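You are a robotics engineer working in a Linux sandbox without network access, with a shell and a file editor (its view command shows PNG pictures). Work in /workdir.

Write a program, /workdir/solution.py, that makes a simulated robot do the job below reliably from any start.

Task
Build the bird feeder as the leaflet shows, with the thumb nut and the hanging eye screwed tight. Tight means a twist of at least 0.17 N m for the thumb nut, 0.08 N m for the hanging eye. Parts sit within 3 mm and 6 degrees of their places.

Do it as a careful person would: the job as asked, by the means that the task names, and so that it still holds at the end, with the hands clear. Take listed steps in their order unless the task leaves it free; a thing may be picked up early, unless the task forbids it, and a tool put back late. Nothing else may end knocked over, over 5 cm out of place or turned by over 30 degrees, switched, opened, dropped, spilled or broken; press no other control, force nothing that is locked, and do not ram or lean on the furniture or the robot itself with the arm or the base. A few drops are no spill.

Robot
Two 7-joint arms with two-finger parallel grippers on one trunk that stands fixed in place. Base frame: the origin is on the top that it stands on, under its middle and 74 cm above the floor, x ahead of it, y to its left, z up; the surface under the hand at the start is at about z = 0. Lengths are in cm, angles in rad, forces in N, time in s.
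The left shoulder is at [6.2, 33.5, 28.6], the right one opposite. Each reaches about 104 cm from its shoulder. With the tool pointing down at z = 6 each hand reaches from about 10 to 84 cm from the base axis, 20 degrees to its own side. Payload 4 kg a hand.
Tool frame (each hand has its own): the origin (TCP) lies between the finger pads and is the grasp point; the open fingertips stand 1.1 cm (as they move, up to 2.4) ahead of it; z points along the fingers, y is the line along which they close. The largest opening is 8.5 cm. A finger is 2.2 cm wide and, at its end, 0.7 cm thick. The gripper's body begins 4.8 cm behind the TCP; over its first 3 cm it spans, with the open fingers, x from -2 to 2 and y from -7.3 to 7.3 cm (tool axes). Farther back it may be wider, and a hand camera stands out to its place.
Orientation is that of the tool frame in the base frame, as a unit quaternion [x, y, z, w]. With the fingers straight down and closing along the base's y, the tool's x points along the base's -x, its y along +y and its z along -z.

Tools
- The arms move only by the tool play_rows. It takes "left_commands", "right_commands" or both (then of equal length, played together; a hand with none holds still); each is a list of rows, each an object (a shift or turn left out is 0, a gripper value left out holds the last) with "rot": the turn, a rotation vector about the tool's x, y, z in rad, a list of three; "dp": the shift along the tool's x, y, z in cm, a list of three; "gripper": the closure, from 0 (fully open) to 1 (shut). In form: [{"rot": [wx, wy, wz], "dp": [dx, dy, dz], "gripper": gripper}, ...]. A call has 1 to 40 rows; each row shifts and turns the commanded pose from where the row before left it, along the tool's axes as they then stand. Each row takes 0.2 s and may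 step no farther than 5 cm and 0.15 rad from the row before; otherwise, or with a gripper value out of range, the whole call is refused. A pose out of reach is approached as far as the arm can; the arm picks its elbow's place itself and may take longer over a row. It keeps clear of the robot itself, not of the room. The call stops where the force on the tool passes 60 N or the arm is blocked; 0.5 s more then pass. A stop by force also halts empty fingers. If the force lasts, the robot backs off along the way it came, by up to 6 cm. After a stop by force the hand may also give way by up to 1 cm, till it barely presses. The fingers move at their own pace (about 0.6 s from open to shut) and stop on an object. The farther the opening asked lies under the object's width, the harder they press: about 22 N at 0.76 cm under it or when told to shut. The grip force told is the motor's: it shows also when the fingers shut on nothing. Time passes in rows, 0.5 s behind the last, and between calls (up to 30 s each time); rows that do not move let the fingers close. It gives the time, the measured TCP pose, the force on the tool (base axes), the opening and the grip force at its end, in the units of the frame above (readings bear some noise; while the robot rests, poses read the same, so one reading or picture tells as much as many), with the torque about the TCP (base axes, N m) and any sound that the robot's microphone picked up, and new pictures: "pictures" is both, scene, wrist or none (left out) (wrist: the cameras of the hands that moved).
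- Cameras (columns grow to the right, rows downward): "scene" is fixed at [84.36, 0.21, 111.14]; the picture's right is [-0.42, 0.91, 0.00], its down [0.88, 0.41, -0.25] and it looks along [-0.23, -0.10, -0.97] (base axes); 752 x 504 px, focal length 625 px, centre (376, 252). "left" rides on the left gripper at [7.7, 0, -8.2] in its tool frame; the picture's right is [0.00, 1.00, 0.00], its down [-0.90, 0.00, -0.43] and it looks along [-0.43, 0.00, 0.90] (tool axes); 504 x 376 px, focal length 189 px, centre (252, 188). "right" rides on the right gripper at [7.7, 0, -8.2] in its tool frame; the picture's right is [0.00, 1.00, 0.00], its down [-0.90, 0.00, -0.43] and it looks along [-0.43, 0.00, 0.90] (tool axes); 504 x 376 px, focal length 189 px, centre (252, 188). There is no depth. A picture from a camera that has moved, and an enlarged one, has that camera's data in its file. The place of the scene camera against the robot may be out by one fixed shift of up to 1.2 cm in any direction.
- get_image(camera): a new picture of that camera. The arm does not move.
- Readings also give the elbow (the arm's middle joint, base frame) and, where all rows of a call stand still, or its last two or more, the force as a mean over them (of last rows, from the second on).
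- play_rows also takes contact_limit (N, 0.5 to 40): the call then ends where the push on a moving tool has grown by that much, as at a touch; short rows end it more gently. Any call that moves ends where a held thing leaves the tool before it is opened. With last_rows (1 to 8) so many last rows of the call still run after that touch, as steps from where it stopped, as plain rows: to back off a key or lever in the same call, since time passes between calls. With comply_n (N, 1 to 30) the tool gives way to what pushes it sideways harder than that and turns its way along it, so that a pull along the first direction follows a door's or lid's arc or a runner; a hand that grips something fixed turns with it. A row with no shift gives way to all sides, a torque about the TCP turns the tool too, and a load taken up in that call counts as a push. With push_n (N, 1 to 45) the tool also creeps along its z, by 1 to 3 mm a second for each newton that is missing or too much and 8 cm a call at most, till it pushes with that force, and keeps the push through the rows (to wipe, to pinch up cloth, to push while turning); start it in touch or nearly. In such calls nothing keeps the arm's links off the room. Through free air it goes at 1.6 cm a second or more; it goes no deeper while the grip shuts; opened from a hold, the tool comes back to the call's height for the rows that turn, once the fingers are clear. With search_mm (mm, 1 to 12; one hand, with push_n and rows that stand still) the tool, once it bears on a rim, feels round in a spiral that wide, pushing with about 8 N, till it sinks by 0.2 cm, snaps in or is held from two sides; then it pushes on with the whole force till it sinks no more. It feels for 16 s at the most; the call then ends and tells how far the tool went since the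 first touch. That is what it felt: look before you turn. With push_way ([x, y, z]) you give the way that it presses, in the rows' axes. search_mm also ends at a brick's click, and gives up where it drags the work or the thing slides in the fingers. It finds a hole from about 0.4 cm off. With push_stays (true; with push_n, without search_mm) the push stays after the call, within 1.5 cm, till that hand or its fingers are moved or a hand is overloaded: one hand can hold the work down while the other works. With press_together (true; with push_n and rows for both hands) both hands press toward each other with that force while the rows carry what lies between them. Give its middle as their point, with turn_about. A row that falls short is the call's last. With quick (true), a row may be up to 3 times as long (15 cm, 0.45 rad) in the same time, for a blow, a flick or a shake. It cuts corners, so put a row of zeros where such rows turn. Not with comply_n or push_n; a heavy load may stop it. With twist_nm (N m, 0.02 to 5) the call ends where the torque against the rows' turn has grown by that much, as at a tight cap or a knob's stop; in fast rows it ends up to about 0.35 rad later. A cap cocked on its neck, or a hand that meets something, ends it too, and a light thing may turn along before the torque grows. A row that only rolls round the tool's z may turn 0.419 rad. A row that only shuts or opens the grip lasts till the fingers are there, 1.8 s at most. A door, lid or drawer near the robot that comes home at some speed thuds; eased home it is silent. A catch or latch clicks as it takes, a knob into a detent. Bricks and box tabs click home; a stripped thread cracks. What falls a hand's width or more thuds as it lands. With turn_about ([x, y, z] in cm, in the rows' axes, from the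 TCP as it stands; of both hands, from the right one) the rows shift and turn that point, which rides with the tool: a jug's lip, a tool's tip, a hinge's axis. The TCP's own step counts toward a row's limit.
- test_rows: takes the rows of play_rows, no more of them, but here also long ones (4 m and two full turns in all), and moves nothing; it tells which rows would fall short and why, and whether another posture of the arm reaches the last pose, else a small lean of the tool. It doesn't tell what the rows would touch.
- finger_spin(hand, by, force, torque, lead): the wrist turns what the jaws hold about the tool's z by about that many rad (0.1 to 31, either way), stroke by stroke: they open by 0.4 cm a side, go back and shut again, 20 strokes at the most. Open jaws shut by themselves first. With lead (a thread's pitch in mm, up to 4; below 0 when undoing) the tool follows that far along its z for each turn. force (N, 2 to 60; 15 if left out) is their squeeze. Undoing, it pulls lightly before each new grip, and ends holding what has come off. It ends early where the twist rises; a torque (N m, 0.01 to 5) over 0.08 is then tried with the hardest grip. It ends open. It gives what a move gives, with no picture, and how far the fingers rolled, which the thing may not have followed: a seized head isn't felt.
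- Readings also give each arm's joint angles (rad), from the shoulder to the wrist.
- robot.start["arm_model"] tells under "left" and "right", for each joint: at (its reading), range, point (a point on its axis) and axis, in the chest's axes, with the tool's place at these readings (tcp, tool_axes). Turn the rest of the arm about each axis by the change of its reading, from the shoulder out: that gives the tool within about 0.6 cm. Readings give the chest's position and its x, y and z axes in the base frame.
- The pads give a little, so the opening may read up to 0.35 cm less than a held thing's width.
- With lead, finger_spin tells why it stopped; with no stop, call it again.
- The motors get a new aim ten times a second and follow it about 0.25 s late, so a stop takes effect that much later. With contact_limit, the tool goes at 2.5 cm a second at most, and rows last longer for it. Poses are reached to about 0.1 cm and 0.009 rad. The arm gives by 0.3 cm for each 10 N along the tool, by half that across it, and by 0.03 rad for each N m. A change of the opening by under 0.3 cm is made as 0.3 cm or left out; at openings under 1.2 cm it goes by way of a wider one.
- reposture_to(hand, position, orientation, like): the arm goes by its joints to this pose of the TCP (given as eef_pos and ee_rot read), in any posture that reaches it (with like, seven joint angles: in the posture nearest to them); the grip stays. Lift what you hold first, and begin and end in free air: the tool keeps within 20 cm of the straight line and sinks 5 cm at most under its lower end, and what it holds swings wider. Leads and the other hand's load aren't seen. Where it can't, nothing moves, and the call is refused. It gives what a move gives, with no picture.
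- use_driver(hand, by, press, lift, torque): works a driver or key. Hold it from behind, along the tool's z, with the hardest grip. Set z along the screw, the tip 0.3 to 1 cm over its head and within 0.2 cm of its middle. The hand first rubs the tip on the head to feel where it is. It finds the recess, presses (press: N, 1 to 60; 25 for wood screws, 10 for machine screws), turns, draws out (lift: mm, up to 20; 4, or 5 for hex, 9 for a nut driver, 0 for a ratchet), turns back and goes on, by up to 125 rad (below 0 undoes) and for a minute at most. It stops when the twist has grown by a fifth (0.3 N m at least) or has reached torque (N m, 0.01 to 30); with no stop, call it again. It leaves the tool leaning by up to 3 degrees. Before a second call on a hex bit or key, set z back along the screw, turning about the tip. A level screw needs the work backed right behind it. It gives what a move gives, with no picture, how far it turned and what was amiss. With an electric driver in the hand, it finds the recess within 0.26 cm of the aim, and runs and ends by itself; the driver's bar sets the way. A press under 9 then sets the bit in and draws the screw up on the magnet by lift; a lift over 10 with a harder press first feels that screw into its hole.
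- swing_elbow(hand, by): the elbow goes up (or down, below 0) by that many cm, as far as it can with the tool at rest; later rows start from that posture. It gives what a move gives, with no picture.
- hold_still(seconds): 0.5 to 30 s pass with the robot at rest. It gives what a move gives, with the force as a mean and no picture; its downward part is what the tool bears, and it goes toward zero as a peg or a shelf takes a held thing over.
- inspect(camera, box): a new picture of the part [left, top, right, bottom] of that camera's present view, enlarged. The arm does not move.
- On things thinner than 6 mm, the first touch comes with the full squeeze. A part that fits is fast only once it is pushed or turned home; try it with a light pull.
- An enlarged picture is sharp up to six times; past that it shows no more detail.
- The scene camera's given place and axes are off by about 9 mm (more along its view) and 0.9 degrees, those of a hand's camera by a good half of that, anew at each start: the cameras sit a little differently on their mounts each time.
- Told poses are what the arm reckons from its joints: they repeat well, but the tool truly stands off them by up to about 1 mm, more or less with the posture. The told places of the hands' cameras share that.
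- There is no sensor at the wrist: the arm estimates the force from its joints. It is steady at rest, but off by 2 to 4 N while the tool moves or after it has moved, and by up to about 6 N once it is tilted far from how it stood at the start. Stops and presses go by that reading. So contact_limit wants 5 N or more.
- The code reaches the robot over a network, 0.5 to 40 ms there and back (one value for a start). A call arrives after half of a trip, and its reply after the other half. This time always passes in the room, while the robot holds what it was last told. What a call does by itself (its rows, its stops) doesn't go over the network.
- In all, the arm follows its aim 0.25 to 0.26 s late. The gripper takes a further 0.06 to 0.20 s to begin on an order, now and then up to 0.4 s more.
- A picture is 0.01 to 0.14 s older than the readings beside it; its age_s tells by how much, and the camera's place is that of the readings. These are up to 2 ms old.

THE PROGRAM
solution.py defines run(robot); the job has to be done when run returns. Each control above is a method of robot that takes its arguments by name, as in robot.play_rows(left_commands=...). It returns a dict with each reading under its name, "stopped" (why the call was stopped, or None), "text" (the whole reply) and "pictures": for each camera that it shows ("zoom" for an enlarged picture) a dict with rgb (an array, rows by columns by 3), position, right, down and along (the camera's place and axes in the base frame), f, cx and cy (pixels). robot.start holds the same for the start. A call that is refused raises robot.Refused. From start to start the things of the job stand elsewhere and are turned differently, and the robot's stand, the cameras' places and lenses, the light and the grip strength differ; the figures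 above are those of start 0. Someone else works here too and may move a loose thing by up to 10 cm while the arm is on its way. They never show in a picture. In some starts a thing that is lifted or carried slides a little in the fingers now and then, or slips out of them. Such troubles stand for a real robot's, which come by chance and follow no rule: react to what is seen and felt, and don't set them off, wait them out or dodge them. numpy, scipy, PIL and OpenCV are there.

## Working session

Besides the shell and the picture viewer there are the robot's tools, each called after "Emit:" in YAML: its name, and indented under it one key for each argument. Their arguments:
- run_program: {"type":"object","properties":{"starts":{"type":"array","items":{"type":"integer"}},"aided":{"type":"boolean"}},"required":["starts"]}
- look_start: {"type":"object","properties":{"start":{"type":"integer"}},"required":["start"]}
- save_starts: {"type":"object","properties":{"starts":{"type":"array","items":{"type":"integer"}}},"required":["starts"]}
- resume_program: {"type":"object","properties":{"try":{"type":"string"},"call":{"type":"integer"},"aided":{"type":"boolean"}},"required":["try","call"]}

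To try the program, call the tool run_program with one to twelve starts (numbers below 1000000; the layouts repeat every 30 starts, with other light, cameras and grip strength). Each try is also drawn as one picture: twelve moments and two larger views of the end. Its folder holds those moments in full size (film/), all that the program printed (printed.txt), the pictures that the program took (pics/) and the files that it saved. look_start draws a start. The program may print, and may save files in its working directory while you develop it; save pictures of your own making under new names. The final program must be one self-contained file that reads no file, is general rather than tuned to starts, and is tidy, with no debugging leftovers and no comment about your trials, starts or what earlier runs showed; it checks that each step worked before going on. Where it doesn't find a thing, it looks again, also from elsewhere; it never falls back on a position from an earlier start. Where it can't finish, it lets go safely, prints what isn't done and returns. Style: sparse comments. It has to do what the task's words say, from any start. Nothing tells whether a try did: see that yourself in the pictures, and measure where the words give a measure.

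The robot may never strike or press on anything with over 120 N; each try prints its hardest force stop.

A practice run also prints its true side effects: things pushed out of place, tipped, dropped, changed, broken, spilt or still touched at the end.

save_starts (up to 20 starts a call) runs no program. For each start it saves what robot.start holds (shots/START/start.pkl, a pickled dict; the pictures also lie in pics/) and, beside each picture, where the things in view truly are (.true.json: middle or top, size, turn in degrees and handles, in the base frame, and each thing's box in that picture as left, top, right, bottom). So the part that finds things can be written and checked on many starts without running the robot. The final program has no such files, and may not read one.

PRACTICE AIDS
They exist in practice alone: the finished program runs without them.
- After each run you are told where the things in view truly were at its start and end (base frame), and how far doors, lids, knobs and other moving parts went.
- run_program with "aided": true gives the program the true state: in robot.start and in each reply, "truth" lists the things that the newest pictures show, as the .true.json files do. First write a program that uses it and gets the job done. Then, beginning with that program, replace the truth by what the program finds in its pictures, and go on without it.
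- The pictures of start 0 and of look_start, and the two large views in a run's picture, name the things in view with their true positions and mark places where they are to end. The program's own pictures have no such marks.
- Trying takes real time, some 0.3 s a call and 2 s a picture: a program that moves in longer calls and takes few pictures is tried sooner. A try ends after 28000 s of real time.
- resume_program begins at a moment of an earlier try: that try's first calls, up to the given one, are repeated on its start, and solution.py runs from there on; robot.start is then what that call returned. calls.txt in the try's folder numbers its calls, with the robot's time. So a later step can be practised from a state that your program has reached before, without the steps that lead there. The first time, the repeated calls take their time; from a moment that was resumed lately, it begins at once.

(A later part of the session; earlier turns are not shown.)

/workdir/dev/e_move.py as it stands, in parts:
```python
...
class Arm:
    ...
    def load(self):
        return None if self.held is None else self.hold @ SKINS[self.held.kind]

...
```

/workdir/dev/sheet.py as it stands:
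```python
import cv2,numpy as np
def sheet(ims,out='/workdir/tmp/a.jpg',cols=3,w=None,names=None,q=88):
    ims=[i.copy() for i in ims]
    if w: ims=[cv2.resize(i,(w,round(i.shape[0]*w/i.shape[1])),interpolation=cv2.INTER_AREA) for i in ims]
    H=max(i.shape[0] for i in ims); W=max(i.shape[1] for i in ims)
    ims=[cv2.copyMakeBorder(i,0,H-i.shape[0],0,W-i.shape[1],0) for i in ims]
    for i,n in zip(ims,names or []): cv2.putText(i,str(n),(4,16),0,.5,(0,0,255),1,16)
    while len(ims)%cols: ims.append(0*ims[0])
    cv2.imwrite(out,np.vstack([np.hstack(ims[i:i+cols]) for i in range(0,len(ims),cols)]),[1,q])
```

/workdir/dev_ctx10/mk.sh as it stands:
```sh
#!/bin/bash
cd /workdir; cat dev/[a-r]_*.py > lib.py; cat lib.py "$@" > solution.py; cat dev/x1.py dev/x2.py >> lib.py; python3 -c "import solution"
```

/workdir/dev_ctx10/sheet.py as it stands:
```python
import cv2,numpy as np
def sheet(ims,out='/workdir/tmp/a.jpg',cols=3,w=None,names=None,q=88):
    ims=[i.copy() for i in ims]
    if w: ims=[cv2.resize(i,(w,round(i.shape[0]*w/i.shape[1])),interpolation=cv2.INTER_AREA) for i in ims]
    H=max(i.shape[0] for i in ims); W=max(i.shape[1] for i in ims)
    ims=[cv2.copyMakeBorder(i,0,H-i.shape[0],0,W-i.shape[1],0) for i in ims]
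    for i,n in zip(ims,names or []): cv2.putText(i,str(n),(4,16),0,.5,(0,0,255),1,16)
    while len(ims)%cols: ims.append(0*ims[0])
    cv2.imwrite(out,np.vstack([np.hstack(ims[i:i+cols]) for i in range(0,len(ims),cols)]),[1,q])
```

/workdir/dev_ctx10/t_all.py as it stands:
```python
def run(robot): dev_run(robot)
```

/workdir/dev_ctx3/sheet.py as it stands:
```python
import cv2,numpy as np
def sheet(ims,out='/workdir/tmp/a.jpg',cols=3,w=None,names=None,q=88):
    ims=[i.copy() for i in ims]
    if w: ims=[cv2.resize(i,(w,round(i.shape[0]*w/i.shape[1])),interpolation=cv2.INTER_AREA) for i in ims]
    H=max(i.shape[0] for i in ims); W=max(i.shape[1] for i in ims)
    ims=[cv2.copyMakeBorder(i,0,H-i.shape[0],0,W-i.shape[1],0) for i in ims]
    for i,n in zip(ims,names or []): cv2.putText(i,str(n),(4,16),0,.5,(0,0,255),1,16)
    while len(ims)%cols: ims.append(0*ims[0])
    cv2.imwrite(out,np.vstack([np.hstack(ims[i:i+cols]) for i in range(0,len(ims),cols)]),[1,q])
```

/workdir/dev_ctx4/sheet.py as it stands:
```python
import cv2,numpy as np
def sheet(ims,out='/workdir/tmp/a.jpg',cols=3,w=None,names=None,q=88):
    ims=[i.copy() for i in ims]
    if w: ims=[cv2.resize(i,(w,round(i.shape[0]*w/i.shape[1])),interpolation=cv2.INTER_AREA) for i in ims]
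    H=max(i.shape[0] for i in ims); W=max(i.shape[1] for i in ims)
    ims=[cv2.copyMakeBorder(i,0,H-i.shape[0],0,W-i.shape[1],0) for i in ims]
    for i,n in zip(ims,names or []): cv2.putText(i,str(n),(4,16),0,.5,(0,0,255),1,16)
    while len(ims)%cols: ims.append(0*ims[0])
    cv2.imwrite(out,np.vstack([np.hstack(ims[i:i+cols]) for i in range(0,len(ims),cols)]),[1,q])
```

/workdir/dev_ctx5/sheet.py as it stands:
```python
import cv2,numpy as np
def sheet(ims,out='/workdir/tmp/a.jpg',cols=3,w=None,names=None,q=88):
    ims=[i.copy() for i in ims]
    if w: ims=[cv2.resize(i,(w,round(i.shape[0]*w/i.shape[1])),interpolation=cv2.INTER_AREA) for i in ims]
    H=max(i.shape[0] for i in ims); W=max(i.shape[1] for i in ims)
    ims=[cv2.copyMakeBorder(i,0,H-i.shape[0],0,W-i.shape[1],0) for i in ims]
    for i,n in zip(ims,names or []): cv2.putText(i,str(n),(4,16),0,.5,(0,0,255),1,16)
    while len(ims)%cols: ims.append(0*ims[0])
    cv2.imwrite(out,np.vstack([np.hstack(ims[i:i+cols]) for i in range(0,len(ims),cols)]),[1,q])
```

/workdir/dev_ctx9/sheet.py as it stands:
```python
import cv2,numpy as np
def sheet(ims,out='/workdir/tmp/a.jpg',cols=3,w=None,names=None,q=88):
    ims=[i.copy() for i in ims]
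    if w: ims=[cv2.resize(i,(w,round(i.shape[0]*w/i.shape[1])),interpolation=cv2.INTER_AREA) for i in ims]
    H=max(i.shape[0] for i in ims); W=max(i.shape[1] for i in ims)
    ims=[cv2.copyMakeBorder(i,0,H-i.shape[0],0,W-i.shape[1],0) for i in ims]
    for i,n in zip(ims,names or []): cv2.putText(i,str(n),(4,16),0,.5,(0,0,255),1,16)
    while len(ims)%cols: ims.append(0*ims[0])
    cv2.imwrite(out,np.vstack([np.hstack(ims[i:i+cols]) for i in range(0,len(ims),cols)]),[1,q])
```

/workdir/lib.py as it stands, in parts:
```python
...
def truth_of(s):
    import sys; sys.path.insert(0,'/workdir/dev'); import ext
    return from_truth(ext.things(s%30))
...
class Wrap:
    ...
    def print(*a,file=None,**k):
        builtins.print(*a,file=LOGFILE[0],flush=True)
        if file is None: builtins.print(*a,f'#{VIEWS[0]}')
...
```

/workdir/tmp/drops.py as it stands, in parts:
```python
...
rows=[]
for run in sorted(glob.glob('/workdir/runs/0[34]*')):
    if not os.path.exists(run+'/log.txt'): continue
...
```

Emit:
run_program:
  starts: [520,521,522,523,524,525,526,527,528,529]

```text
start 520: the program ran to its end; ended at 1012 s after 682 calls; force stops 0; side effects: none; picture: runs/045_start520/film.png
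truly, at the start (base frame, cm): feeder base middle [46.8, -12.1, 11.3], turned -176.0 degrees; perch middle [68.4, 0.1, 2.3], turned -99.0 degrees; perch middle [84.1, -11.6, 2.3], turned -98.0 degrees; perch middle [57.5, 10.8, 2.3], turned 112.0 degrees; perch middle [53.5, -29.6, 2.3], turned -43.0 degrees; seed cone middle [41.3, 22.5, 1.4], turned -72.0 degrees; port ring middle [45.0, 11.3, 1.6], turned -62.0 degrees; seed tube middle [30.6, 22.6, 2.8], turned 29.0 degrees; port ring middle [56.7, 1.8, 1.6], turned -50.0 degrees; seed tube middle [29.7, 5.8, 2.8], turned 172.0 degrees; feeder roof middle [74.0, -36.1, 2.3], turned -128.0 degrees; thumb nut middle [22.9, 0.5, 0.8], turned 64.0 degrees; hanging eye middle [77.5, -18.2, 0.8], turned 58.0 degrees; leaflet middle [39.4, -42.6, 13.3], turned 140.0 degrees; perch holder middle [64.3, -20.5, 1.1], turned 135.0 degrees
truly, at the end (base frame, cm): feeder base middle [46.8, -12.2, 11.3], turned -180.0 degrees; perch middle [51.2, -7.8, 3.1], turned 135.0 degrees; perch middle [42.4, -7.9, 3.1], turned -135.0 degrees; perch middle [42.5, -16.6, 3.1], turned 135.0 degrees; perch middle [51.2, -16.6, 3.1], turned -135.0 degrees; seed cone middle [46.8, -12.2, 2.9], turned -95.0 degrees; port ring middle [46.9, -12.4, 9.7], turned -89.0 degrees; seed tube middle [46.9, -12.3, 6.0], turned 0.0 degrees; port ring middle [46.9, -12.2, 2.4], turned -90.0 degrees; feeder roof middle [46.9, -12.2, 17.7], turned -112.0 degrees; thumb nut middle [46.8, -12.2, 20.7], turned 25.0 degrees; hanging eye middle [46.8, -12.2, 23.8], turned 75.0 degrees; leaflet middle [39.4, -42.6, 13.3], turned 140.0 degrees
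Setback: the tube is not where it was.
The feeder is built.

start 521: the program ran to its end; ended at 989 s after 686 calls; force stops 0; side effects: none; picture: runs/045_start521/film.png
truly, at the start (base frame, cm): feeder base middle [44.0, 2.9, 11.3], turned 129.0 degrees; perch middle [75.7, -8.3, 2.3], turned 38.0 degrees; perch middle [46.8, 18.4, 2.3], turned 48.0 degrees; perch middle [69.5, -4.7, 2.3], turned -66.0 degrees; perch middle [24.6, -5.1, 2.3], turned 55.0 degrees; seed cone middle [55.5, -4.3, 1.4], turned -42.0 degrees; port ring middle [41.7, 21.8, 1.6], turned -48.0 degrees; seed tube middle [14.0, 22.4, 2.8], turned 124.0 degrees; port ring middle [32.0, 12.7, 1.6], turned 99.0 degrees; seed tube middle [33.2, 26.5, 2.8], turned 131.0 degrees; feeder roof middle [72.6, -23.3, 2.3], turned 51.0 degrees; thumb nut middle [22.1, 14.3, 0.8], turned -85.0 degrees; hanging eye middle [48.8, -25.5, 0.8], turned 15.0 degrees; perch holder middle [57.3, -13.4, 1.1], turned 135.0 degrees; leaflet middle [39.2, -44.2, 13.3], turned 127.0 degrees
truly, at the end (base frame, cm): feeder base middle [44.0, 3.0, 11.3], turned 129.0 degrees; perch middle [43.3, -3.2, 3.1], turned 174.0 degrees; perch middle [44.7, 9.2, 3.1], turned 174.0 degrees; perch middle [37.8, 3.6, 3.1], turned -96.0 degrees; perch middle [50.2, 2.3, 3.1], turned 84.0 degrees; seed cone middle [44.0, 3.0, 2.9], turned -40.0 degrees; port ring middle [43.9, 3.1, 9.7], turned -51.0 degrees; seed tube middle [44.0, 3.0, 13.3], turned 89.0 degrees; port ring middle [44.0, 3.0, 2.4], turned 39.0 degrees; seed tube middle [43.9, 3.0, 6.0], turned 80.0 degrees; feeder roof middle [44.0, 3.0, 17.7], turned 46.0 degrees; thumb nut middle [44.0, 3.0, 20.7], turned -128.0 degrees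; hanging eye middle [44.0, 3.0, 23.8], turned 99.0 degrees; leaflet middle [39.2, -44.2, 13.3], turned 127.0 degrees
The feeder is built.

start 522: the program ran to its end; ended at 971 s after 630 calls; force stops 0; side effects: none; picture: runs/045_start522/film.png
truly, at the start (base frame, cm): feeder base middle [48.7, -11.7, 11.3], turned 89.0 degrees; perch middle [68.9, 4.5, 2.3], turned -162.0 degrees; perch middle [82.2, -16.2, 2.3], turned 170.0 degrees; perch middle [62.9, 9.5, 2.3], turned 148.0 degrees; perch middle [65.3, -30.4, 2.3], turned -109.0 degrees; seed cone middle [13.7, -1.0, 1.4], turned 28.0 degrees; port ring middle [48.1, 15.4, 1.6], turned -111.0 degrees; seed tube middle [24.8, -14.2, 2.8], turned 26.0 degrees; port ring middle [31.3, 8.9, 1.6], turned 12.0 degrees; seed tube middle [42.7, 7.7, 2.8], turned 70.0 degrees; feeder roof middle [81.3, -37.4, 2.3], turned 174.0 degrees; thumb nut middle [39.1, 22.7, 0.8], turned -38.0 degrees; hanging eye middle [75.7, -22.2, 0.8], turned 175.0 degrees; leaflet middle [48.0, -47.1, 13.3], turned 129.0 degrees; perch holder middle [64.3, -20.5, 1.1], turned 135.0 degrees
truly, at the end (base frame, cm): feeder base middle [48.8, -11.8, 11.3], turned 84.0 degrees; perch middle [52.7, -16.6, 3.1], turned -141.0 degrees; perch middle [53.6, -7.9, 3.1], turned 129.0 degrees; perch middle [43.9, -15.7, 3.1], turned 129.0 degrees; perch middle [44.8, -6.9, 3.1], turned -141.0 degrees; seed cone middle [48.7, -11.8, 2.9], turned 67.0 degrees; port ring middle [48.8, -11.8, 2.4], turned 174.0 degrees; seed tube middle [48.8, -11.7, 6.0], turned 109.0 degrees; port ring middle [48.7, -11.7, 9.7], turned 174.0 degrees; seed tube middle [48.8, -11.8, 13.3], turned 13.0 degrees; feeder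 roof middle [48.7, -11.8, 17.7], turned 167.0 degrees; thumb nut middle [48.8, -11.8, 20.7], turned -66.0 degrees; hanging eye middle [48.8, -11.8, 23.8], turned -111.0 degrees
Setback: something has been moved.
The feeder is built.

start 523: the program ran to its end; ended at 1311 s after 862 calls; force stops 0; side effects: none; picture: runs/045_start523/film.png
truly, at the start (base frame, cm): feeder base middle [46.9, -4.9, 11.3], turned -92.0 degrees; perch middle [50.6, -31.7, 2.3], turned 19.0 degrees; perch middle [75.9, -9.5, 2.3], turned -66.0 degrees; perch middle [68.7, -14.1, 3.5], turned -152.0 degrees; perch middle [37.3, -23.8, 2.3], turned -75.0 degrees; port ring middle [38.4, 15.3, 1.6], turned -49.0 degrees; seed tube middle [11.0, -5.0, 2.8], turned -22.0 degrees; port ring middle [31.4, 23.8, 1.6], turned 118.0 degrees; seed tube middle [30.8, -17.8, 2.8], turned 93.0 degrees; feeder roof middle [79.5, -32.6, 2.3], turned -59.0 degrees; thumb nut middle [31.2, 6.9, 0.8], turned -36.0 degrees; hanging eye middle [43.1, -31.9, 0.8], turned -47.0 degrees; leaflet middle [38.4, -50.6, 13.3], turned 145.0 degrees; perch holder middle [62.6, -18.8, 1.1], turned 115.0 degrees
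truly, at the end (base frame, cm): feeder base middle [47.0, -4.9, 11.3], turned -97.0 degrees; perch middle [43.2, 0.0, 3.1], turned -141.0 degrees; perch middle [50.8, -9.8, 3.1], turned 38.0 degrees; perch middle [51.9, -1.1, 3.1], turned -53.0 degrees; seed cone middle [47.0, -4.9, 2.9], turned 44.0 degrees; port ring middle [47.0, -4.9, 2.4], turned -97.0 degrees; seed tube middle [47.0, -4.9, 6.0], turned 60.0 degrees; port ring middle [46.9, -4.9, 9.7], turned 83.0 degrees; feeder roof middle [46.9, -4.9, 17.7], turned -45.0 degrees; thumb nut middle [47.0, -4.9, 20.7], turned -68.0 degrees; hanging eye middle [47.0, -4.9, 23.8], turned 69.0 degrees; leaflet middle [38.4, -50.6, 13.3], turned 145.0 degrees
Setback: the ring is not where it was.
Setback: the fingers did not shut on the eye as planned.
Setback: the fingers did not shut on the eye as planned.
Setback: the fingers did not shut on the eye as planned.
The feeder is built.

start 524: the program ran to its end; ended at 1003 s after 671 calls; force stops 0; side effects: none; picture: runs/045_start524/film.png
truly, at the start (base frame, cm): feeder base middle [50.3, -1.8, 11.3], turned -62.0 degrees; perch middle [35.7, -20.0, 2.3], turned -73.0 degrees; perch middle [81.0, -22.8, 2.3], turned 170.0 degrees; perch middle [70.1, -31.7, 2.3], turned 121.0 degrees; perch middle [61.7, -26.9, 2.3], turned -133.0 degrees; seed cone middle [35.6, 22.9, 1.4], turned 2.0 degrees; port ring middle [40.8, 12.0, 1.6], turned 143.0 degrees; seed tube middle [31.4, 10.2, 2.8], turned 42.0 degrees; port ring middle [25.7, -12.5, 1.6], turned 114.0 degrees; seed tube middle [20.5, 6.9, 2.8], turned 76.0 degrees; feeder roof middle [61.3, -42.5, 2.3], turned -131.0 degrees; thumb nut middle [12.7, -2.3, 0.8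], turned 73.0 degrees; hanging eye middle [42.0, -30.0, 0.8], turned 144.0 degrees; leaflet middle [31.9, -49.0, 13.3], turned 148.0 degrees; perch holder middle [57.3, -20.5, 1.1], turned 135.0 degrees
truly, at the end (base frame, cm): feeder base middle [50.2, -1.8, 11.3], turned -68.0 degrees; perch middle [47.7, -7.5, 3.1], turned 157.0 degrees; perch middle [44.5, 0.7, 3.1], turned 67.0 degrees; perch middle [52.7, 3.8, 3.1], turned -23.0 degrees; perch middle [56.0, -4.3, 3.1], turned 67.0 degrees; seed cone middle [50.2, -1.8, 2.9], turned -19.0 degrees; port ring middle [50.2, -1.8, 2.4], turned 111.0 degrees; seed tube middle [50.2, -1.7, 6.0], turned 34.0 degrees; port ring middle [50.1, -1.7, 9.7], turned -158.0 degrees; seed tube middle [50.2, -1.8, 13.3], turned -8.0 degrees; feeder roof middle [50.2, -1.8, 17.7], turned -139.0 degrees; thumb nut middle [50.2, -1.8, 20.7], turned 36.0 degrees; hanging eye middle [50.2, -1.8, 23.8], turned 82.0 degrees; leaflet middle [31.9, -49.0, 13.3], turned 148.0 degrees
The feeder is built.

start 525: the program ran to its end; ended at 1018 s after 625 calls; force stops 0; side effects: none; picture: runs/045_start525/film.png
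truly, at the start (base frame, cm): feeder base middle [48.6, 1.5, 11.3], turned 9.0 degrees; perch middle [38.0, -13.3, 2.3], turned 72.0 degrees; perch middle [44.1, -27.4, 2.3], turned -161.0 degrees; perch middle [73.0, -8.3, 2.3], turned 110.0 degrees; perch middle [64.9, -2.5, 2.3], turned 64.0 degrees; seed cone middle [28.2, 21.9, 1.4], turned -79.0 degrees; port ring middle [14.0, 20.7, 1.6], turned -145.0 degrees; seed tube middle [39.1, 16.5, 2.8], turned -25.0 degrees; port ring middle [22.4, 15.1, 1.6], turned -15.0 degrees; seed tube middle [29.0, 4.9, 2.8], turned 130.0 degrees; feeder roof middle [72.6, -34.6, 2.3], turned -83.0 degrees; thumb nut middle [25.5, -2.2, 0.8], turned 60.0 degrees; hanging eye middle [62.6, -20.0, 0.8], turned -106.0 degrees; perch holder middle [53.7, -17.0, 1.1], turned 135.0 degrees; leaflet middle [36.0, -46.8, 13.3], turned 129.0 degrees
truly, at the end (base frame, cm): feeder base middle [48.6, 1.6, 11.3], turned 5.0 degrees; perch middle [52.6, 6.3, 3.1], turned -40.0 degrees; perch middle [53.3, -2.5, 3.1], turned -131.0 degrees; perch middle [43.8, 5.6, 3.1], turned 50.0 degrees; perch middle [44.6, -3.2, 3.1], turned 139.0 degrees; seed cone middle [48.5, 1.5, 2.9], turned -11.0 degrees; port ring middle [48.6, 1.6, 9.7], turned 6.0 degrees; port ring middle [48.6, 1.6, 2.4], turned 95.0 degrees; seed tube middle [48.6, 1.6, 6.0], turned 90.0 degrees; feeder roof middle [48.5, 1.6, 17.7], turned -94.0 degrees; thumb nut middle [48.6, 1.6, 20.7], turned 26.0 degrees; hanging eye middle [48.6, 1.6, 23.8], turned 80.0 degrees; leaflet middle [36.0, -46.8, 13.3], turned 129.0 degrees
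The feeder is built.

start 526: the program ran to its end; ended at 1084 s after 712 calls; force stops 0; side effects: none; picture: runs/045_start526/film.png
truly, at the start (base frame, cm): feeder base middle [36.1, 8.2, 11.3], turned 24.0 degrees; perch middle [63.7, 25.2, 2.3], turned -46.0 degrees; perch middle [25.8, 35.4, 2.3], turned -129.0 degrees; perch middle [65.0, 13.9, 2.3], turned -94.0 degrees; perch middle [55.6, 33.0, 2.3], turned 113.0 degrees; seed cone middle [23.9, 25.1, 1.4], turned -80.0 degrees; port ring middle [19.2, 9.0, 1.6], turned -22.0 degrees; seed tube middle [13.9, -2.1, 2.8], turned 82.0 degrees; port ring middle [14.6, 23.0, 1.6], turned 120.0 degrees; seed tube middle [3.0, 12.1, 2.8], turned -117.0 degrees; feeder roof middle [75.8, 11.4, 2.3], turned 171.0 degrees; thumb nut middle [14.4, 34.6, 0.8], turned -97.0 degrees; hanging eye middle [47.6, 31.3, 0.8], turned -113.0 degrees; leaflet middle [51.6, -21.6, 13.3], turned -172.0 degrees; perch holder middle [55.0, 16.0, 1.1], turned 180.0 degrees
truly, at the end (base frame, cm): feeder base middle [36.2, 8.2, 11.3], turned 24.0 degrees; perch middle [30.3, 10.4, 3.1], turned -110.0 degrees; perch middle [34.0, 2.4, 3.1], turned 159.0 degrees; perch middle [38.4, 14.0, 3.1], turned 159.0 degrees; perch middle [42.0, 6.0, 3.1], turned 69.0 degrees; seed cone middle [36.1, 8.1, 2.9], turned -102.0 degrees; port ring middle [36.2, 8.2, 2.4], turned 114.0 degrees; port ring middle [36.2, 8.0, 9.7], turned 113.0 degrees; seed tube middle [36.3, 8.1, 6.0], turned 176.0 degrees; feeder roof middle [36.1, 8.1, 17.7], turned -164.0 degrees; thumb nut middle [36.2, 8.2, 20.7], turned -48.0 degrees; hanging eye middle [36.2, 8.2, 23.8], turned -126.0 degrees
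The feeder is built.

start 527: the program ran to its end; ended at 1005 s after 701 calls; force stops 0; side effects: none; picture: runs/045_start527/film.png
truly, at the start (base frame, cm): feeder base middle [38.9, 4.5, 11.3], turned 133.0 degrees; perch middle [74.6, -11.4, 2.3], turned -46.0 degrees; perch middle [50.4, 22.8, 2.3], turned 73.0 degrees; perch middle [72.2, -16.1, 2.3], turned -178.0 degrees; perch middle [41.2, -12.0, 2.3], turned -19.0 degrees; seed cone middle [50.8, 12.9, 1.4], turned -142.0 degrees; port ring middle [34.6, 34.7, 1.6], turned 43.0 degrees; seed tube middle [44.0, 18.6, 2.8], turned -79.0 degrees; port ring middle [32.4, 25.9, 1.6], turned -134.0 degrees; seed tube middle [26.2, 13.4, 2.8], turned -30.0 degrees; feeder roof middle [62.4, -30.0, 2.3], turned 127.0 degrees; thumb nut middle [24.7, 23.6, 0.8], turned -75.0 degrees; hanging eye middle [63.0, -13.4, 0.8], turned -45.0 degrees; leaflet middle [32.2, -31.9, 13.3], turned 137.0 degrees; perch holder middle [53.7, -9.9, 1.1], turned 135.0 degrees
truly, at the end (base frame, cm): feeder base middle [38.9, 4.5, 11.3], turned 133.0 degrees; perch middle [32.7, 4.7, 3.1], turned -92.0 degrees; perch middle [38.7, -1.8, 3.1], turned -2.0 degrees; perch middle [39.2, 10.7, 3.1], turned 178.0 degrees; perch middle [45.1, 4.2, 3.1], turned -92.0 degrees; seed tube middle [38.8, 4.4, 6.0], turned -82.0 degrees; port ring middle [38.8, 4.4, 2.4], turned 42.0 degrees; seed tube middle [38.9, 4.5, 13.3], turned -78.0 degrees; feeder roof middle [38.8, 4.5, 17.7], turned 125.0 degrees; thumb nut middle [38.9, 4.5, 20.7], turned -117.0 degrees; hanging eye middle [38.9, 4.5, 23.8], turned 103.0 degrees
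Setback: the roof is not where it was.
The feeder is built.

start 528: the program ran to its end; ended at 882 s after 604 calls; force stops 0; side effects: none; picture: runs/045_start528/film.png
truly, at the start (base frame, cm): feeder base middle [55.4, 19.8, 11.3], turned -112.0 degrees; perch middle [35.3, -1.0, 2.3], turned 35.0 degrees; perch middle [48.3, -12.8, 2.3], turned 161.0 degrees; perch middle [54.8, -6.8, 2.3], turned 103.0 degrees; perch middle [51.9, -22.7, 2.3], turned -156.0 degrees; seed cone middle [63.5, 52.4, 1.4], turned -112.0 degrees; port ring middle [43.2, 41.6, 1.6], turned -151.0 degrees; seed tube middle [37.7, 28.6, 2.8], turned -96.0 degrees; port ring middle [31.0, 57.1, 1.6], turned -79.0 degrees; seed tube middle [55.0, 42.5, 2.8], turned -83.0 degrees; feeder roof middle [38.1, -17.6, 2.3], turned -82.0 degrees; thumb nut middle [59.6, 33.9, 0.8], turned -28.0 degrees; hanging eye middle [59.9, -12.5, 0.8], turned -82.0 degrees; perch holder middle [47.1, 2.9, 1.1], turned 92.0 degrees; leaflet middle [19.0, 4.3, 13.3], turned 89.0 degrees
truly, at the end (base frame, cm): feeder base middle [55.3, 19.6, 11.3], turned -116.0 degrees; perch middle [57.3, 13.7, 3.1], turned 19.0 degrees; perch middle [61.1, 21.6, 3.1], turned 109.0 degrees; perch middle [53.3, 25.5, 3.1], turned -161.0 degrees; port ring middle [55.3, 19.7, 2.4], turned -25.0 degrees; feeder roof middle [55.2, 19.6, 17.7], turned -93.0 degrees; thumb nut middle [55.3, 19.6, 20.7], turned -37.0 degrees; hanging eye middle [55.3, 19.6, 23.8], turned -161.0 degrees
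The feeder is built.

start 529: the program ran to its end; ended at 1159 s after 852 calls; force stops 0; side effects: none; picture: runs/045_start529/film.png
truly, at the start (base frame, cm): feeder base middle [51.6, -9.1, 11.3], turned 136.0 degrees; perch middle [73.1, -22.2, 2.3], turned -120.0 degrees; perch middle [72.9, -8.7, 2.3], turned -180.0 degrees; perch middle [41.1, -17.2, 2.3], turned -18.0 degrees; perch middle [65.1, 1.8, 2.3], turned 27.0 degrees; port ring middle [36.1, 4.7, 1.6], turned -156.0 degrees; seed tube middle [22.0, 4.5, 2.8], turned 1.0 degrees; port ring middle [42.6, 18.8, 1.6], turned 39.0 degrees; seed tube middle [55.9, 9.8, 2.8], turned 171.0 degrees; feeder roof middle [79.5, -34.3, 2.3], turned -139.0 degrees; thumb nut middle [31.5, 27.7, 0.8], turned 94.0 degrees; hanging eye middle [82.0, -19.3, 0.8], turned -19.0 degrees; leaflet middle [51.2, -48.2, 13.3], turned 136.0 degrees; perch holder middle [64.3, -20.5, 1.1], turned 135.0 degrees
truly, at the end (base frame, cm): feeder base middle [51.7, -9.2, 11.3], turned 135.0 degrees; perch middle [57.9, -9.2, 3.1], turned -91.0 degrees; perch middle [51.7, -2.9, 3.1], turned 180.0 degrees; perch middle [51.6, -15.4, 3.1], turned 180.0 degrees; perch middle [45.4, -9.1, 3.1], turned 90.0 degrees; port ring middle [51.7, -9.1, 2.4], turned 134.0 degrees; seed tube middle [51.7, -9.1, 13.3], turned 156.0 degrees; feeder roof middle [51.7, -9.1, 17.7], turned -142.0 degrees; thumb nut middle [51.7, -9.2, 20.7], turned 70.0 degrees; hanging eye middle [51.7, -9.2, 23.8], turned 74.0 degrees
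Setback: the perch slipped out of the fingers.
Setback: the perch has shifted.
Setback: the perch slipped out of the fingers.
Setback: the perch slipped out of the fingers.
Setback: the eye slipped out of the fingers.
The feeder is built.
```

```bash
cd /workdir && cat > tmp/pp.py <<'E'
import json,glob,sys
sys.path[:0]=['/workdir/dev']
from sheet import *
import numpy as np, cv2
run=glob.glob('/workdir/runs/'+sys.argv[1].replace('_','_start'))[0]
F=sorted(glob.glob(run+'/pics/*.json'),key=lambda f:int(f.split('/')[-1].split('_')[0])); N=lambda f:int(f.split('/')[-1].split('_')[0])
if sys.argv[2]=='l':
    print(' '.join(f"{N(f)}{f.split('_')[-1][0]}{[round(x) for x in json.load(open(f))['position']]}".replace(' ','') for f in F if int(sys.argv[3])<=N(f)<=int(sys.argv[4])))
else:
    want=list(map(int,sys.argv[4:])); G=[f for f in F if N(f) in want]
    sheet([cv2.imread(f[:-4]+'png') for f in G],cols=int(sys.argv[2]),w=int(sys.argv[3]),names=[f.split('/')[-1][:-5] for f in G])
E
python3 tmp/pp.py 045_523 l 640 1000
```

```text
641s[75,17,140] 644s[75,17,140] 645z[75,17,140] 649l[36,-12,16] 650s[75,17,140] 651z[36,-12,16] 654z[36,-12,9] 656z[36,-12,9] 658z[36,-12,16] 661l[36,-14,16] 662s[75,17,140] 663z[36,-14,16] 669l[36,-14,16] 670s[75,17,140] 674l[15,-2,11] 675s[75,17,140] 676z[15,-2,11] 679z[15,-3,4] 683s[75,17,140] 693s[75,17,140] 694z[75,17,140] 698l[15,-7,11] 699s[75,17,140] 700z[15,-7,11] 703z[15,-7,4] 707s[75,17,140] 717s[75,17,140] 718z[75,17,140] 721l[29,-13,40] 722z[29,-13,40] 723z[29,-13,40] 728z[42,-17,40] 735z[24,7,40] 738z[19,-11,40] 746r[25,-9,21] 747s[75,17,140] 748z[25,-9,21] 751z[25,-9,14] 753z[25,-9,14] 755z[25,-9,21] 758r[25,9,21] 759s[75,17,140] 760z[25,9,21] 766r[25,9,21] 767s[75,17,140] 775r[14,11,11] 776s[75,17,140] 777z[14,11,11] 780z[14,11,4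] 782z[14,11,4] 784z[14,11,11] 800r[20,10,20] 801s[75,17,140] 802z[20,10,20] 808r[20,10,20] 809s[75,17,140] 823l[28,16,19] 824s[75,17,140] 825z[28,16,19] 828z[28,16,12] 830z[28,16,12] 832z[28,16,19] 835z[49,2,42] 836z[49,2,42] 838z[49,2,37] 839z[49,2,37] 843z[49,2,35] 898z[50,2,40] 899z[50,2,40]
```

```bash
cd /workdir && python3 tmp/pp.py 045_523 4 360 651 658 663 669 676 679 700 703 723 728 748 751
```

```text
(no output)
```

View /workdir/tmp/a.jpg

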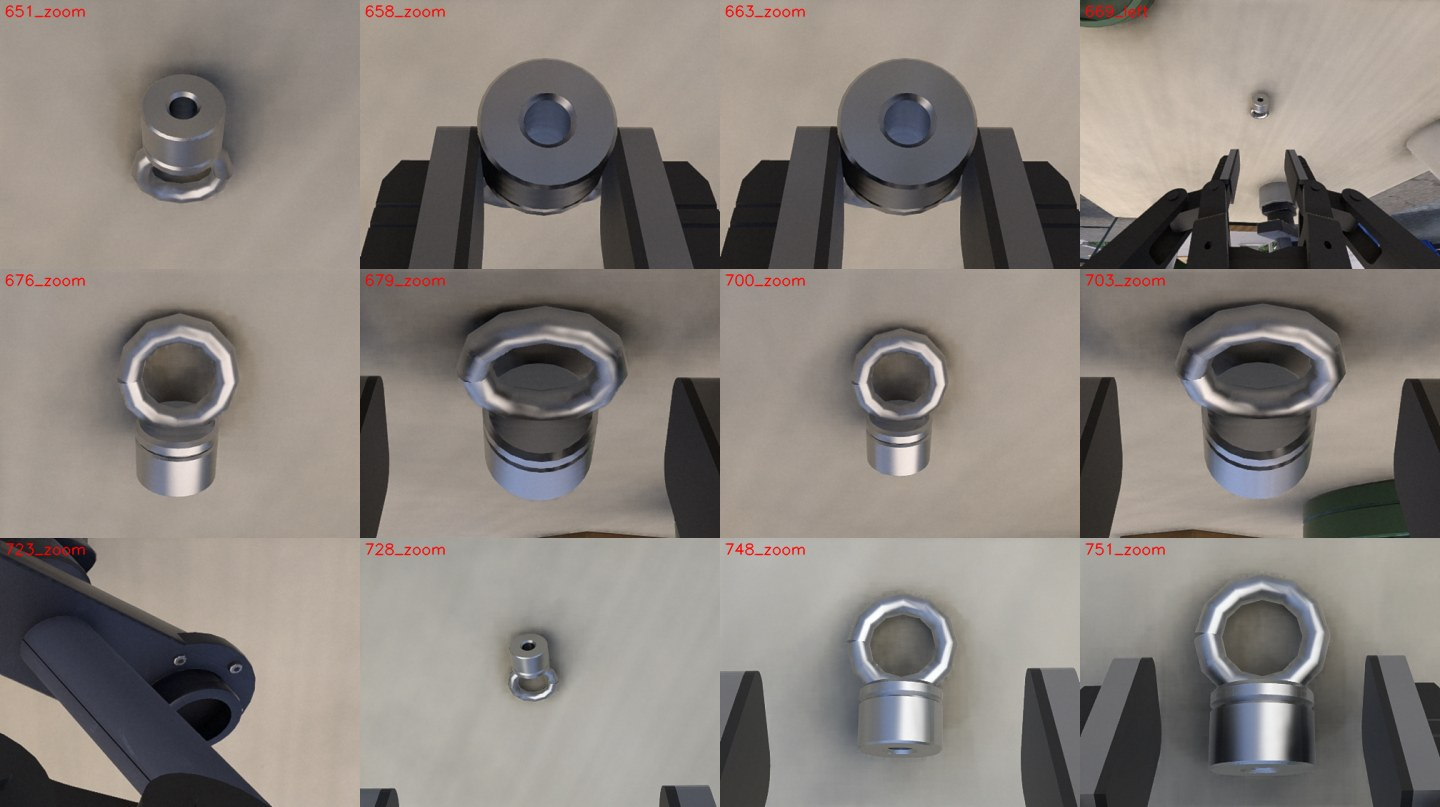

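```bash
cd /workdir && bash dev/mk.sh dev/x1.py dev/x2.py dev/t_all.py; sed -n 1,95p dev/h_plan.py
```

```text
# ---------------------------------------------------------------- choosing grips

RISE = 7.0
SLANT = 0.65
LEANS = (0, 20, -20, 30, -30, 40, -40, 50, -50, 60, -60)
# Where on the pads a makeshift grip may hold: how far off their middle line, and how far from their tips.
BITES = ((0, 1.2), (0.65, 0.5), (-0.3, 0.5))


@dataclass(eq=False)
class Grip:
    """A way to hold a thing: the tool's pose in the thing's frame. A final one can bring it into its seat."""
    tool: Pose
    width: float
    cost: float
    final: bool


def grips(height, width, depth, leans, spins=(0,), cost=0.0):
    """Final grips that pinch a thing's axis at a height, that deep between the fingertips; leans and spins in degrees."""
    found = []
    for (rank, lean), spin in itertools.product(enumerate(leans), spins):
        R = tool_axes(spin * DEG, lean * DEG)
        found.append(Grip(Pose(height * UP - (fingertip(width) - depth) * R[:, 2], R), width, cost + 0.25 * rank, True))
    return found


GRIPS = {
    "perch": grips(4.0, 5.0, 1.2, (22, 32, 14, 42), (90,)) + grips(4.0, 1.2, 1.0, (32, 42), cost=4.0),
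    "cone": grips(2.9, 1.8, 0.9, (36, 43)),
    "ring": grips(3.35, 5.9, 1.1, (36, 41), (15, 45, 75)) + grips(3.35, 5.9, 1.1, (36, 41), (0, 30, 60), cost=1.5),
    "tube": grips(3.8, 5.0, 1.3, (36, 43)),
    "roof": grips(3.8, 2.36, 1.0, (0,)) + grips(4.2, 2.36, 0.85, (15, -15), cost=0.5),
    "nut": grips(1.0, 2.5, 0.7, (0,)),
    "eye": grips(2.56, 0.56, 0.9, (0,)),
}
# Where a thing can be pinched: a point, an axis, the width, and whether it is round about that axis or flat across it.
PINCHES = {
    "perch": [((0, 0, 4), 0, 5.0, False), ((1.9, 0, 4), 0, 1.2, True), ((-1.9, 0, 4), 0, 1.2, True), ((0, 0, 1.8), 0, 1.38, False)],
    "cone": [((0, 0, 2.5), 2, 1.8, True), ((0, 0, 0.2), 2, 4.1, True)],
    "ring": [((0, 0, 1.6), 2, 5.9, True), ((0, 2.7, 1.6), 2, 3.18, False)],
    "tube": [((0, 0, 2.9), 2, 5.0, True), ((0, 2.3, 2.7), 2, 5.47, False)],
    "roof": [((0, 0, 4.0), 2, 2.36, True)],
    "nut": [((0, 0, 1.1), 2, 2.5, True), ((0, 0, 0.55), 2, 2.5, True), ((0, 0, 0.75), 2, 1.5, False)],
    "eye": [((0, 0, 0.8), 2, 2.0, True), ((0, 0, 2.56), 0, 2.7, False), ((0, 0, 2.9), 1, 0.56, False)],
}
# A part that is let go with so much tilt, in degrees, drops flat on its foot.
TIPS = {"cone": (20, 33), "ring": (20,), "tube": (12,), "nut": (20,)}


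@functools.cache
def makeshift_grips(kind, up):
    """Grips, as deep as the ground allows, for a thing that has that side up; those with the jaws level cost least."""
    found, up = [], unit(up)
    floor = (SKINS[kind] @ up).min()
    for rank, (point, axis, width, circular) in enumerate(PINCHES[kind]):
        axis, shut, skin = np.eye(3)[axis], hand_skin(width), hand_skin(width + 0.15)
        side = unit(np.cross(up, axis) + vec(0, 1e-6, 0))
        if circular:
            lines = [about(axis, roll) @ side for roll in ((0, 0.45, -0.45) if abs(axis @ up) < 0.95 else (0,))]
        else:
            lines = [np.cross(side, up) if abs(axis @ up) < 0.15 else axis]
        for line, yaw, lean, (across, depth) in itertools.product(lines, (0, PI), LEANS, BITES):
            ahead = unit(np.cross(line, up))
            R = np.column_stack([ahead, line, np.cross(ahead, line)]) @ tool_axes(yaw, lean * DEG)
            tool = Pose(point - R @ vec(across * np.sign(lean), 0, fingertip(width) - depth), R)
            rise = max(0.0, floor + 0.1 - (tool @ shut @ up).min())
            for more in (0, 0.2, 0.4) if abs(line @ up) < SLANT else ():
                raised = tool.shifted((rise + more) * unit(np.cross(ahead, line)))
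                x, _, z = raised.local(point)
                on_pads = abs(x) < 0.85 and fingertip(width) - z > 0.25
                if on_pads and distance_to(SOLIDS[kind], raised @ skin, 0.1).min() > 0.02:
                    cost = 0.3 * rank + abs(lean) / 80 + max(0, 0.9 + z - fingertip(width)) + 8 * abs(line @ up)
                    found.append(Grip(raised, width, cost, False))
                    break
    return found


def symmetries(kind):
    """The turns of an upright thing that leave it the same."""
    count = 2 if kind in ("perch", "eye") else 4 if kind == "ring" else 24
    return [Pose(R=rot_z(2 * PI * k / count)) for k in range(count)]


def rest_of(thing):
    """Which of its rests a thing is in; the upright one is 0, and any other pose comes last."""
    rests, rolled = RESTS[thing.kind], thing.kind not in ROUND and abs(thing.pose.R[2, 0]) > 0.15
    return next((k for k, tilt in enumerate(rests) if abs(tilt * DEG - thing.pose.tilt) < 0.2 and not rolled), len(rests))


@functools.cache
def layings(kind, grip):
    """The best rest in which a thing can be left from a grip, and its poses as it is let go."""
    skin = hand_skin(grip.width)
    for rank, tilt in enumerate(RESTS[kind]):
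```

Emit:
run_program:
  starts: [523,529]
  aided: true

```text
start 523: the program ran to its end; ended at 1168 s after 825 calls; force stops 0; side effects: none; picture: runs/046_start523/film.png
truly, at the start (base frame, cm): feeder base middle [46.9, -4.9, 11.3], turned -92.0 degrees; perch middle [50.6, -31.7, 2.3], turned 19.0 degrees; perch middle [75.9, -9.5, 2.3], turned -66.0 degrees; perch middle [68.7, -14.1, 3.5], turned -152.0 degrees; perch middle [37.3, -23.8, 2.3], turned -75.0 degrees; port ring middle [38.4, 15.3, 1.6], turned -49.0 degrees; seed tube middle [11.0, -5.0, 2.8], turned -22.0 degrees; port ring middle [31.4, 23.8, 1.6], turned 118.0 degrees; seed tube middle [30.8, -17.8, 2.8], turned 93.0 degrees; feeder roof middle [79.5, -32.6, 2.3], turned -59.0 degrees; thumb nut middle [31.2, 6.9, 0.8], turned -36.0 degrees; hanging eye middle [43.1, -31.9, 0.8], turned -47.0 degrees; leaflet middle [38.4, -50.6, 13.3], turned 145.0 degrees; perch holder middle [62.6, -18.8, 1.1], turned 115.0 degrees
truly, at the end (base frame, cm): feeder base middle [46.9, -4.9, 11.3], turned -97.0 degrees; perch middle [42.1, -8.8, 3.1], turned -52.0 degrees; perch middle [43.1, -0.1, 3.1], turned -142.0 degrees; perch middle [50.8, -9.8, 3.1], turned 39.0 degrees; perch middle [51.8, -1.1, 3.1], turned -52.0 degrees; seed cone middle [46.9, -4.9, 2.9], turned 44.0 degrees; port ring middle [47.0, -4.9, 2.4], turned -97.0 degrees; seed tube middle [47.0, -4.9, 6.0], turned 62.0 degrees; port ring middle [47.0, -5.0, 9.7], turned 83.0 degrees; seed tube middle [46.9, -5.0, 13.3], turned -4.0 degrees; feeder roof middle [46.9, -4.9, 17.7], turned -81.0 degrees; thumb nut middle [46.9, -4.9, 20.7], turned -92.0 degrees; hanging eye middle [46.9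, -4.9, 23.8], turned -22.0 degrees; leaflet middle [38.4, -50.6, 13.3], turned 145.0 degrees
Setback: the fingers did not shut on the eye as planned. #230
Setback: the fingers did not shut on the eye as planned. #242
Setback: the fingers did not shut on the eye as planned. #249
The feeder is built. #304

start 529: the program ran to its end; ended at 979 s after 715 calls; force stops 0; side effects: none; picture: runs/046_start529/film.png
truly, at the start (base frame, cm): feeder base middle [51.6, -9.1, 11.3], turned 136.0 degrees; perch middle [73.1, -22.2, 2.3], turned -120.0 degrees; perch middle [72.9, -8.7, 2.3], turned -180.0 degrees; perch middle [41.1, -17.2, 2.3], turned -18.0 degrees; perch middle [65.1, 1.8, 2.3], turned 27.0 degrees; port ring middle [36.1, 4.7, 1.6], turned -156.0 degrees; seed tube middle [22.0, 4.5, 2.8], turned 1.0 degrees; port ring middle [42.6, 18.8, 1.6], turned 39.0 degrees; seed tube middle [55.9, 9.8, 2.8], turned 171.0 degrees; feeder roof middle [79.5, -34.3, 2.3], turned -139.0 degrees; thumb nut middle [31.5, 27.7, 0.8], turned 94.0 degrees; hanging eye middle [82.0, -19.3, 0.8], turned -19.0 degrees; leaflet middle [51.2, -48.2, 13.3], turned 136.0 degrees; perch holder middle [64.3, -20.5, 1.1], turned 135.0 degrees
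truly, at the end (base frame, cm): feeder base middle [51.7, -9.1, 11.3], turned 132.0 degrees; perch middle [51.4, -15.3, 3.1], turned -4.0 degrees; perch middle [52.0, -2.9, 3.1], turned 176.0 degrees; perch middle [57.8, -9.4, 3.1], turned -93.0 degrees; perch middle [45.4, -8.8, 3.1], turned 87.0 degrees; port ring middle [51.6, -9.2, 2.4], turned 132.0 degrees; seed tube middle [51.6, -9.1, 13.3], turned 153.0 degrees; feeder roof middle [51.6, -9.1, 17.7], turned -144.0 degrees; thumb nut middle [51.7, -9.1, 20.7], turned 58.0 degrees; hanging eye middle [51.7, -9.1, 23.8], turned 72.0 degrees
Setback: the eye does not go in. #237
The feeder is built. #244
```

```bash
cd /workdir && cp tmp/final_044.py solution.py; grep -n "#22[3-9]\|#23[0-9]\|#24[0-9]" runs/046_start523/log.txt | grep -v " hop " | cut -c1-200 | head -60; echo; grep -n "#22[0-9]\|#23[0-9]\|#24[0-9]" runs/046_start529/log.txt | grep -v " hop " | cut -c1-170 | head -70
```

```text
314:   hold 0.98 [-0.03 -0.   -0.02] [ 0.  0. -0.] 2.0 #224
315:   -- call 573 t 778.3 #225
316:   TAKE eye left [27.  9.  1.] False 1.0 778.3 #226
323:   loose eye 0.92 395 [ 0.01 -0.1  -0.03] #229
324:   loose eye 0.94 472 [-0.01  0.03 -0.06] #230
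325:   gap 1.92 #230
327:    #230
328:   -- call 595 t 810.1 #230
329:   spots eye [] #231
330:   spots eye [] #231
331:   spots eye [(0.31, 2.0, -3.0), (0.64, 27.0, 10.0), (0.4, 28.0, 70.0), (0.31, 26.0, 69.0)] #232
332:   confirm scene eye 0.72 0.86 [27.6  9.9  1.4] 108 False #233
333:   confirm scene eye 0.67 0.83 [27.6  9.9  1.4] 108 False #233
334:   confirm scene eye 0.61 0.43 [28.   9.4  1.4] 108 False #233
335:   confirm scene eye 0.57 0.42 [27.4 10.2  1.4] 108 False #233
336:   confirm scene eye 0.57 0.54 [26.   8.3  0. ] 0 True #233
337:   spots eye [] #233
338:   spots eye [(0.7, 27.0, 9.0), (0.35, 0.0, -5.0), (0.36, 19.0, 45.0), (0.46, -4.0, 60.0), (0.49, -8.0, 69.0)] #234
339:   confirm left eye 0.74 0.81 [27.5  9.9  1.4] 108 False #235
340:   confirm left eye 0.69 0.8 [27.5  9.9  1.4] 108 False #235
341:   confirm left eye 0.64 0.42 [28.   9.3  1.4] 108 False #235
342:   confirm left eye 0.63 0.41 [27.1 10.4  1.4] 108 False #235
343:   spots eye [] #235
344:   hunch eye 0.0 0 [26.18  8.72  2.5 ] 0 #238
345:   locate eye 0.45 652 [27.2  9.   1. ] 103 #238
346:   locate eye 0.77 666 [27.   9.5  1.1] 108 #238
347:   locate eye 0.5 690 [27.2  9.1  0.9] 107 #238
348:   locate eye 0.74 665 [27.   9.5  1.1] 108 #238
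349:   locate eye 0.46 614 [26.6  9.4  0.1] 76 #238
350:   locate eye 0.54 603 [27.   9.4 -0.8] 75 #238
351:   locate eye 0.49 706 [27.2  8.9  1.4] 114 #238
352:   locate eye 0.44 679 [26.6  9.   1.2] 132 #238
353:   TAKE eye left [27.  9.  1.] False 1.0 837.3 #238
354:   loose eye 0.91 357 [ 0.01  0.02 -0.01] #241
355:   loose eye 0.97 436 [-0.    0.01 -0.03] #242
356:   gap 0.56 #242
358:    #242
359:   -- call 625 t 863.5 #242
360:   spots eye [(0.39, 28.0, 70.0)] #243
361:   spots eye [] #243
362:   spots eye [(0.68, 27.0, 11.0), (0.32, 28.0, 70.0)] #244
363:   confirm scene eye 0.67 0.73 [28.1 11.6  1.4] 108 True #245
364:   confirm scene eye 0.63 0.43 [28.4 11.1  1.4] 108 True #245
365:   confirm scene eye 0.61 0.68 [28.1 11.6  1.4] 108 True #245
366:   TAKE eye left [28. 11.  1.] False 1.0 869.4 #245
367:   loose eye 0.77 313 [-0.13  0.02 -0.08] #248
368:   loose eye 0.73 474 [ 0.04  0.02 -0.09] #249
369:   gap 0.56 #249
371:    #249
372:   -- call 642 t 884.9 #249

278:   loose eye 0.93 405 [ 0.    0.08 -0.02] #221
279:   loose eye 0.95 417 [-0.01 -0.02 -0.04] #222
280:   closed 0.56 0.99 [ 0.02  0.02 -0.  ] #223
281:   hold 0.99 [0.02 0.   0.01] [-0.   0.1 -0. ] 0.56 #224
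282:   -- call 601 t 799.0 #224
283:   base 0.95 [ 0.052 -0.076 -0.028] #226
284:   rod 0.35 [ 0.031 -0.042  0.002] #226
285:   hold 0.93 [-0.38 -0.   -0.04] [ 0.  -4.3  0. ] 0.56 #227
286:   base 0.98 [-0.006  0.003 -0.021] #228
287:   rod 0.8 [ 0.012 -0.035  0.003] #228
288:   lower [0.04 0.01 0.27] [ 2.1 -0.3 -2.2] #228
289:   hold 0.92 [ 0. -0.  0.] [0. 0. 0.] 0.56 #229
290:   lower [ 0.02 -0.08  0.29] [ 2.2 -2.3 -2.4] #229
291:   hold 0.96 [ 0.01 -0.    0.  ] [0.  0.1 0. ] 0.56 #230
292:   lower [0.03 0.08 0.32] [ 0.4 -0.8 -0.6] #230
293:   hold 0.94 [ 0.04 -0.    0.02] [0.  0.3 0. ] 0.56 #231
294:   lower [-0.01 -0.13  0.25] [-0.7 -0.5 -1.2] #231
295:   hold 0.95 [-0.03 -0.   -0.01] [ 0.  -0.2  0. ] 0.56 #232
296:   lower [ 0.05 -0.05  0.48] [-1.2  0.1 -0.9] #232
297:   hold 0.94 [-0.02 -0.   -0.01] [ 0.  -0.2  0. ] 0.56 #233
298:   lower [0.11 0.01 0.27] [ 0.  -0.3  4.9] #233
299:   hold 0.93 [-0.02  0.   -0.01] [-0.  -0.1 -0. ] 0.56 #234
300:   lower [0.   0.01 0.41] [0.3 0.1 0.1] #234
301:   hold 1.0 [ 0.09 -0.    0.03] [-0.   4.4  0. ] 0.56 #235
302:   lower [-0.02 -0.12  0.35] [ 1.9 -2.2 -1.6] #235
303:   hold 0.98 [-0.04 -0.01 -0.05] [-0.6  0.4 -0.5] 0.56 #236
304:   lower [0.03 0.   0.55] [ 0.5 -1.2 -1.5] #236
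305:   hold 0.99 [-0. -0.  0.] [-0. -0. -0.] 0.56 #237
307:    #237
308:   -- call 647 t 842.0 #237
309:   base 0.97 [-0.012  0.012 -0.03 ] #239
310:   rod 0.35 [ 0.033 -0.05   0.003] #239
311:   hold 0.95 [0.02 0.   0.01] [0.  0.1 0. ] 0.56 #240
312:   base 0.97 [-0.     0.001 -0.046] #241
313:   rod 0.93 [ 0.034 -0.047  0.003] #241
314:   lower [-0.04  0.09  0.18] [0.  0.1 0.4] #241
315:   hold 0.97 [-0.01  0.   -0.  ] [ 0. -0. -0.] 0.56 #242
316:   stroke 0 True 3.14 [-0.3  -0.89  0.02] 0.56 F[ 0.  -4.2 -0.9] M[ 0.19 -0.03 -0.02] #242
317:   stroke 1 True 3.14 [-0.13 -0.38  0.02] 0.56 F[ 0.2 -0.9 -4.3] M[ 0.02 -0.15 -0.1 ] #242
318:   stroke 2 True 3.14 [-0.11 -0.35 -0.01] 0.56 F[-2.6  0.  -1.9] M[ 0.21 -0.05  0.02] #242
319:   stroke 3 True 3.14 [-0.14 -0.37 -0.08] 0.56 F[-0.6 -2.1  0.5] M[ 0.22 -0.17  0.03] #242
320:   stroke 4 True 3.14 [-0.14 -0.39 -0.07] 0.56 F[ 1.2 -1.4 -2.7] M[ 0.22  0.06 -0.07] #242
321:   stroke 5 True 3.14 [-0.13 -0.37 -0.19] 0.56 F[-1.1 -1.3 -1.9] M[ 0.44 -0.21 -0.03] #242
322:   stroke 6 True 3.14 [-0.15 -0.41 -0.31] 0.56 F[ 0.7 -1.8 -1.4] M[ 0.34 -0.09 -0.05] #242
323:   stroke 7 True 3.14 [-0.15 -0.4  -0.29] 0.56 F[ 2.1 -3.7  0.4] M[0.4  0.26 0.08] #242
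324:   stopped: stopped in row 2 (right hand): the torque grew by the amount asked; the commanded pose is now the measured one #242
325:   stroke 8 False 0.02 [-0.17 -0.44 -0.28] 0.56 F[ 1.4 -1.5 -0.4] M[0.06 0.15 0.09] #242
326:   on 0.64 F[ 1.6 -2.5 -0.6] M[0.07 0.08 0.7 ] #242
327:   on 0.61 F[ 0.7 -3.3 -0.6] M[0.3  0.05 0.6 ] #242
328:   base 0.96 [-0.075  0.073 -0.029] #243
329:   rod 0.01 [ 0.  0. -0.] #243
330:   after 0.92 [ 0.03 -0.04 -0.01] 0.0 t 969.9 #244
```

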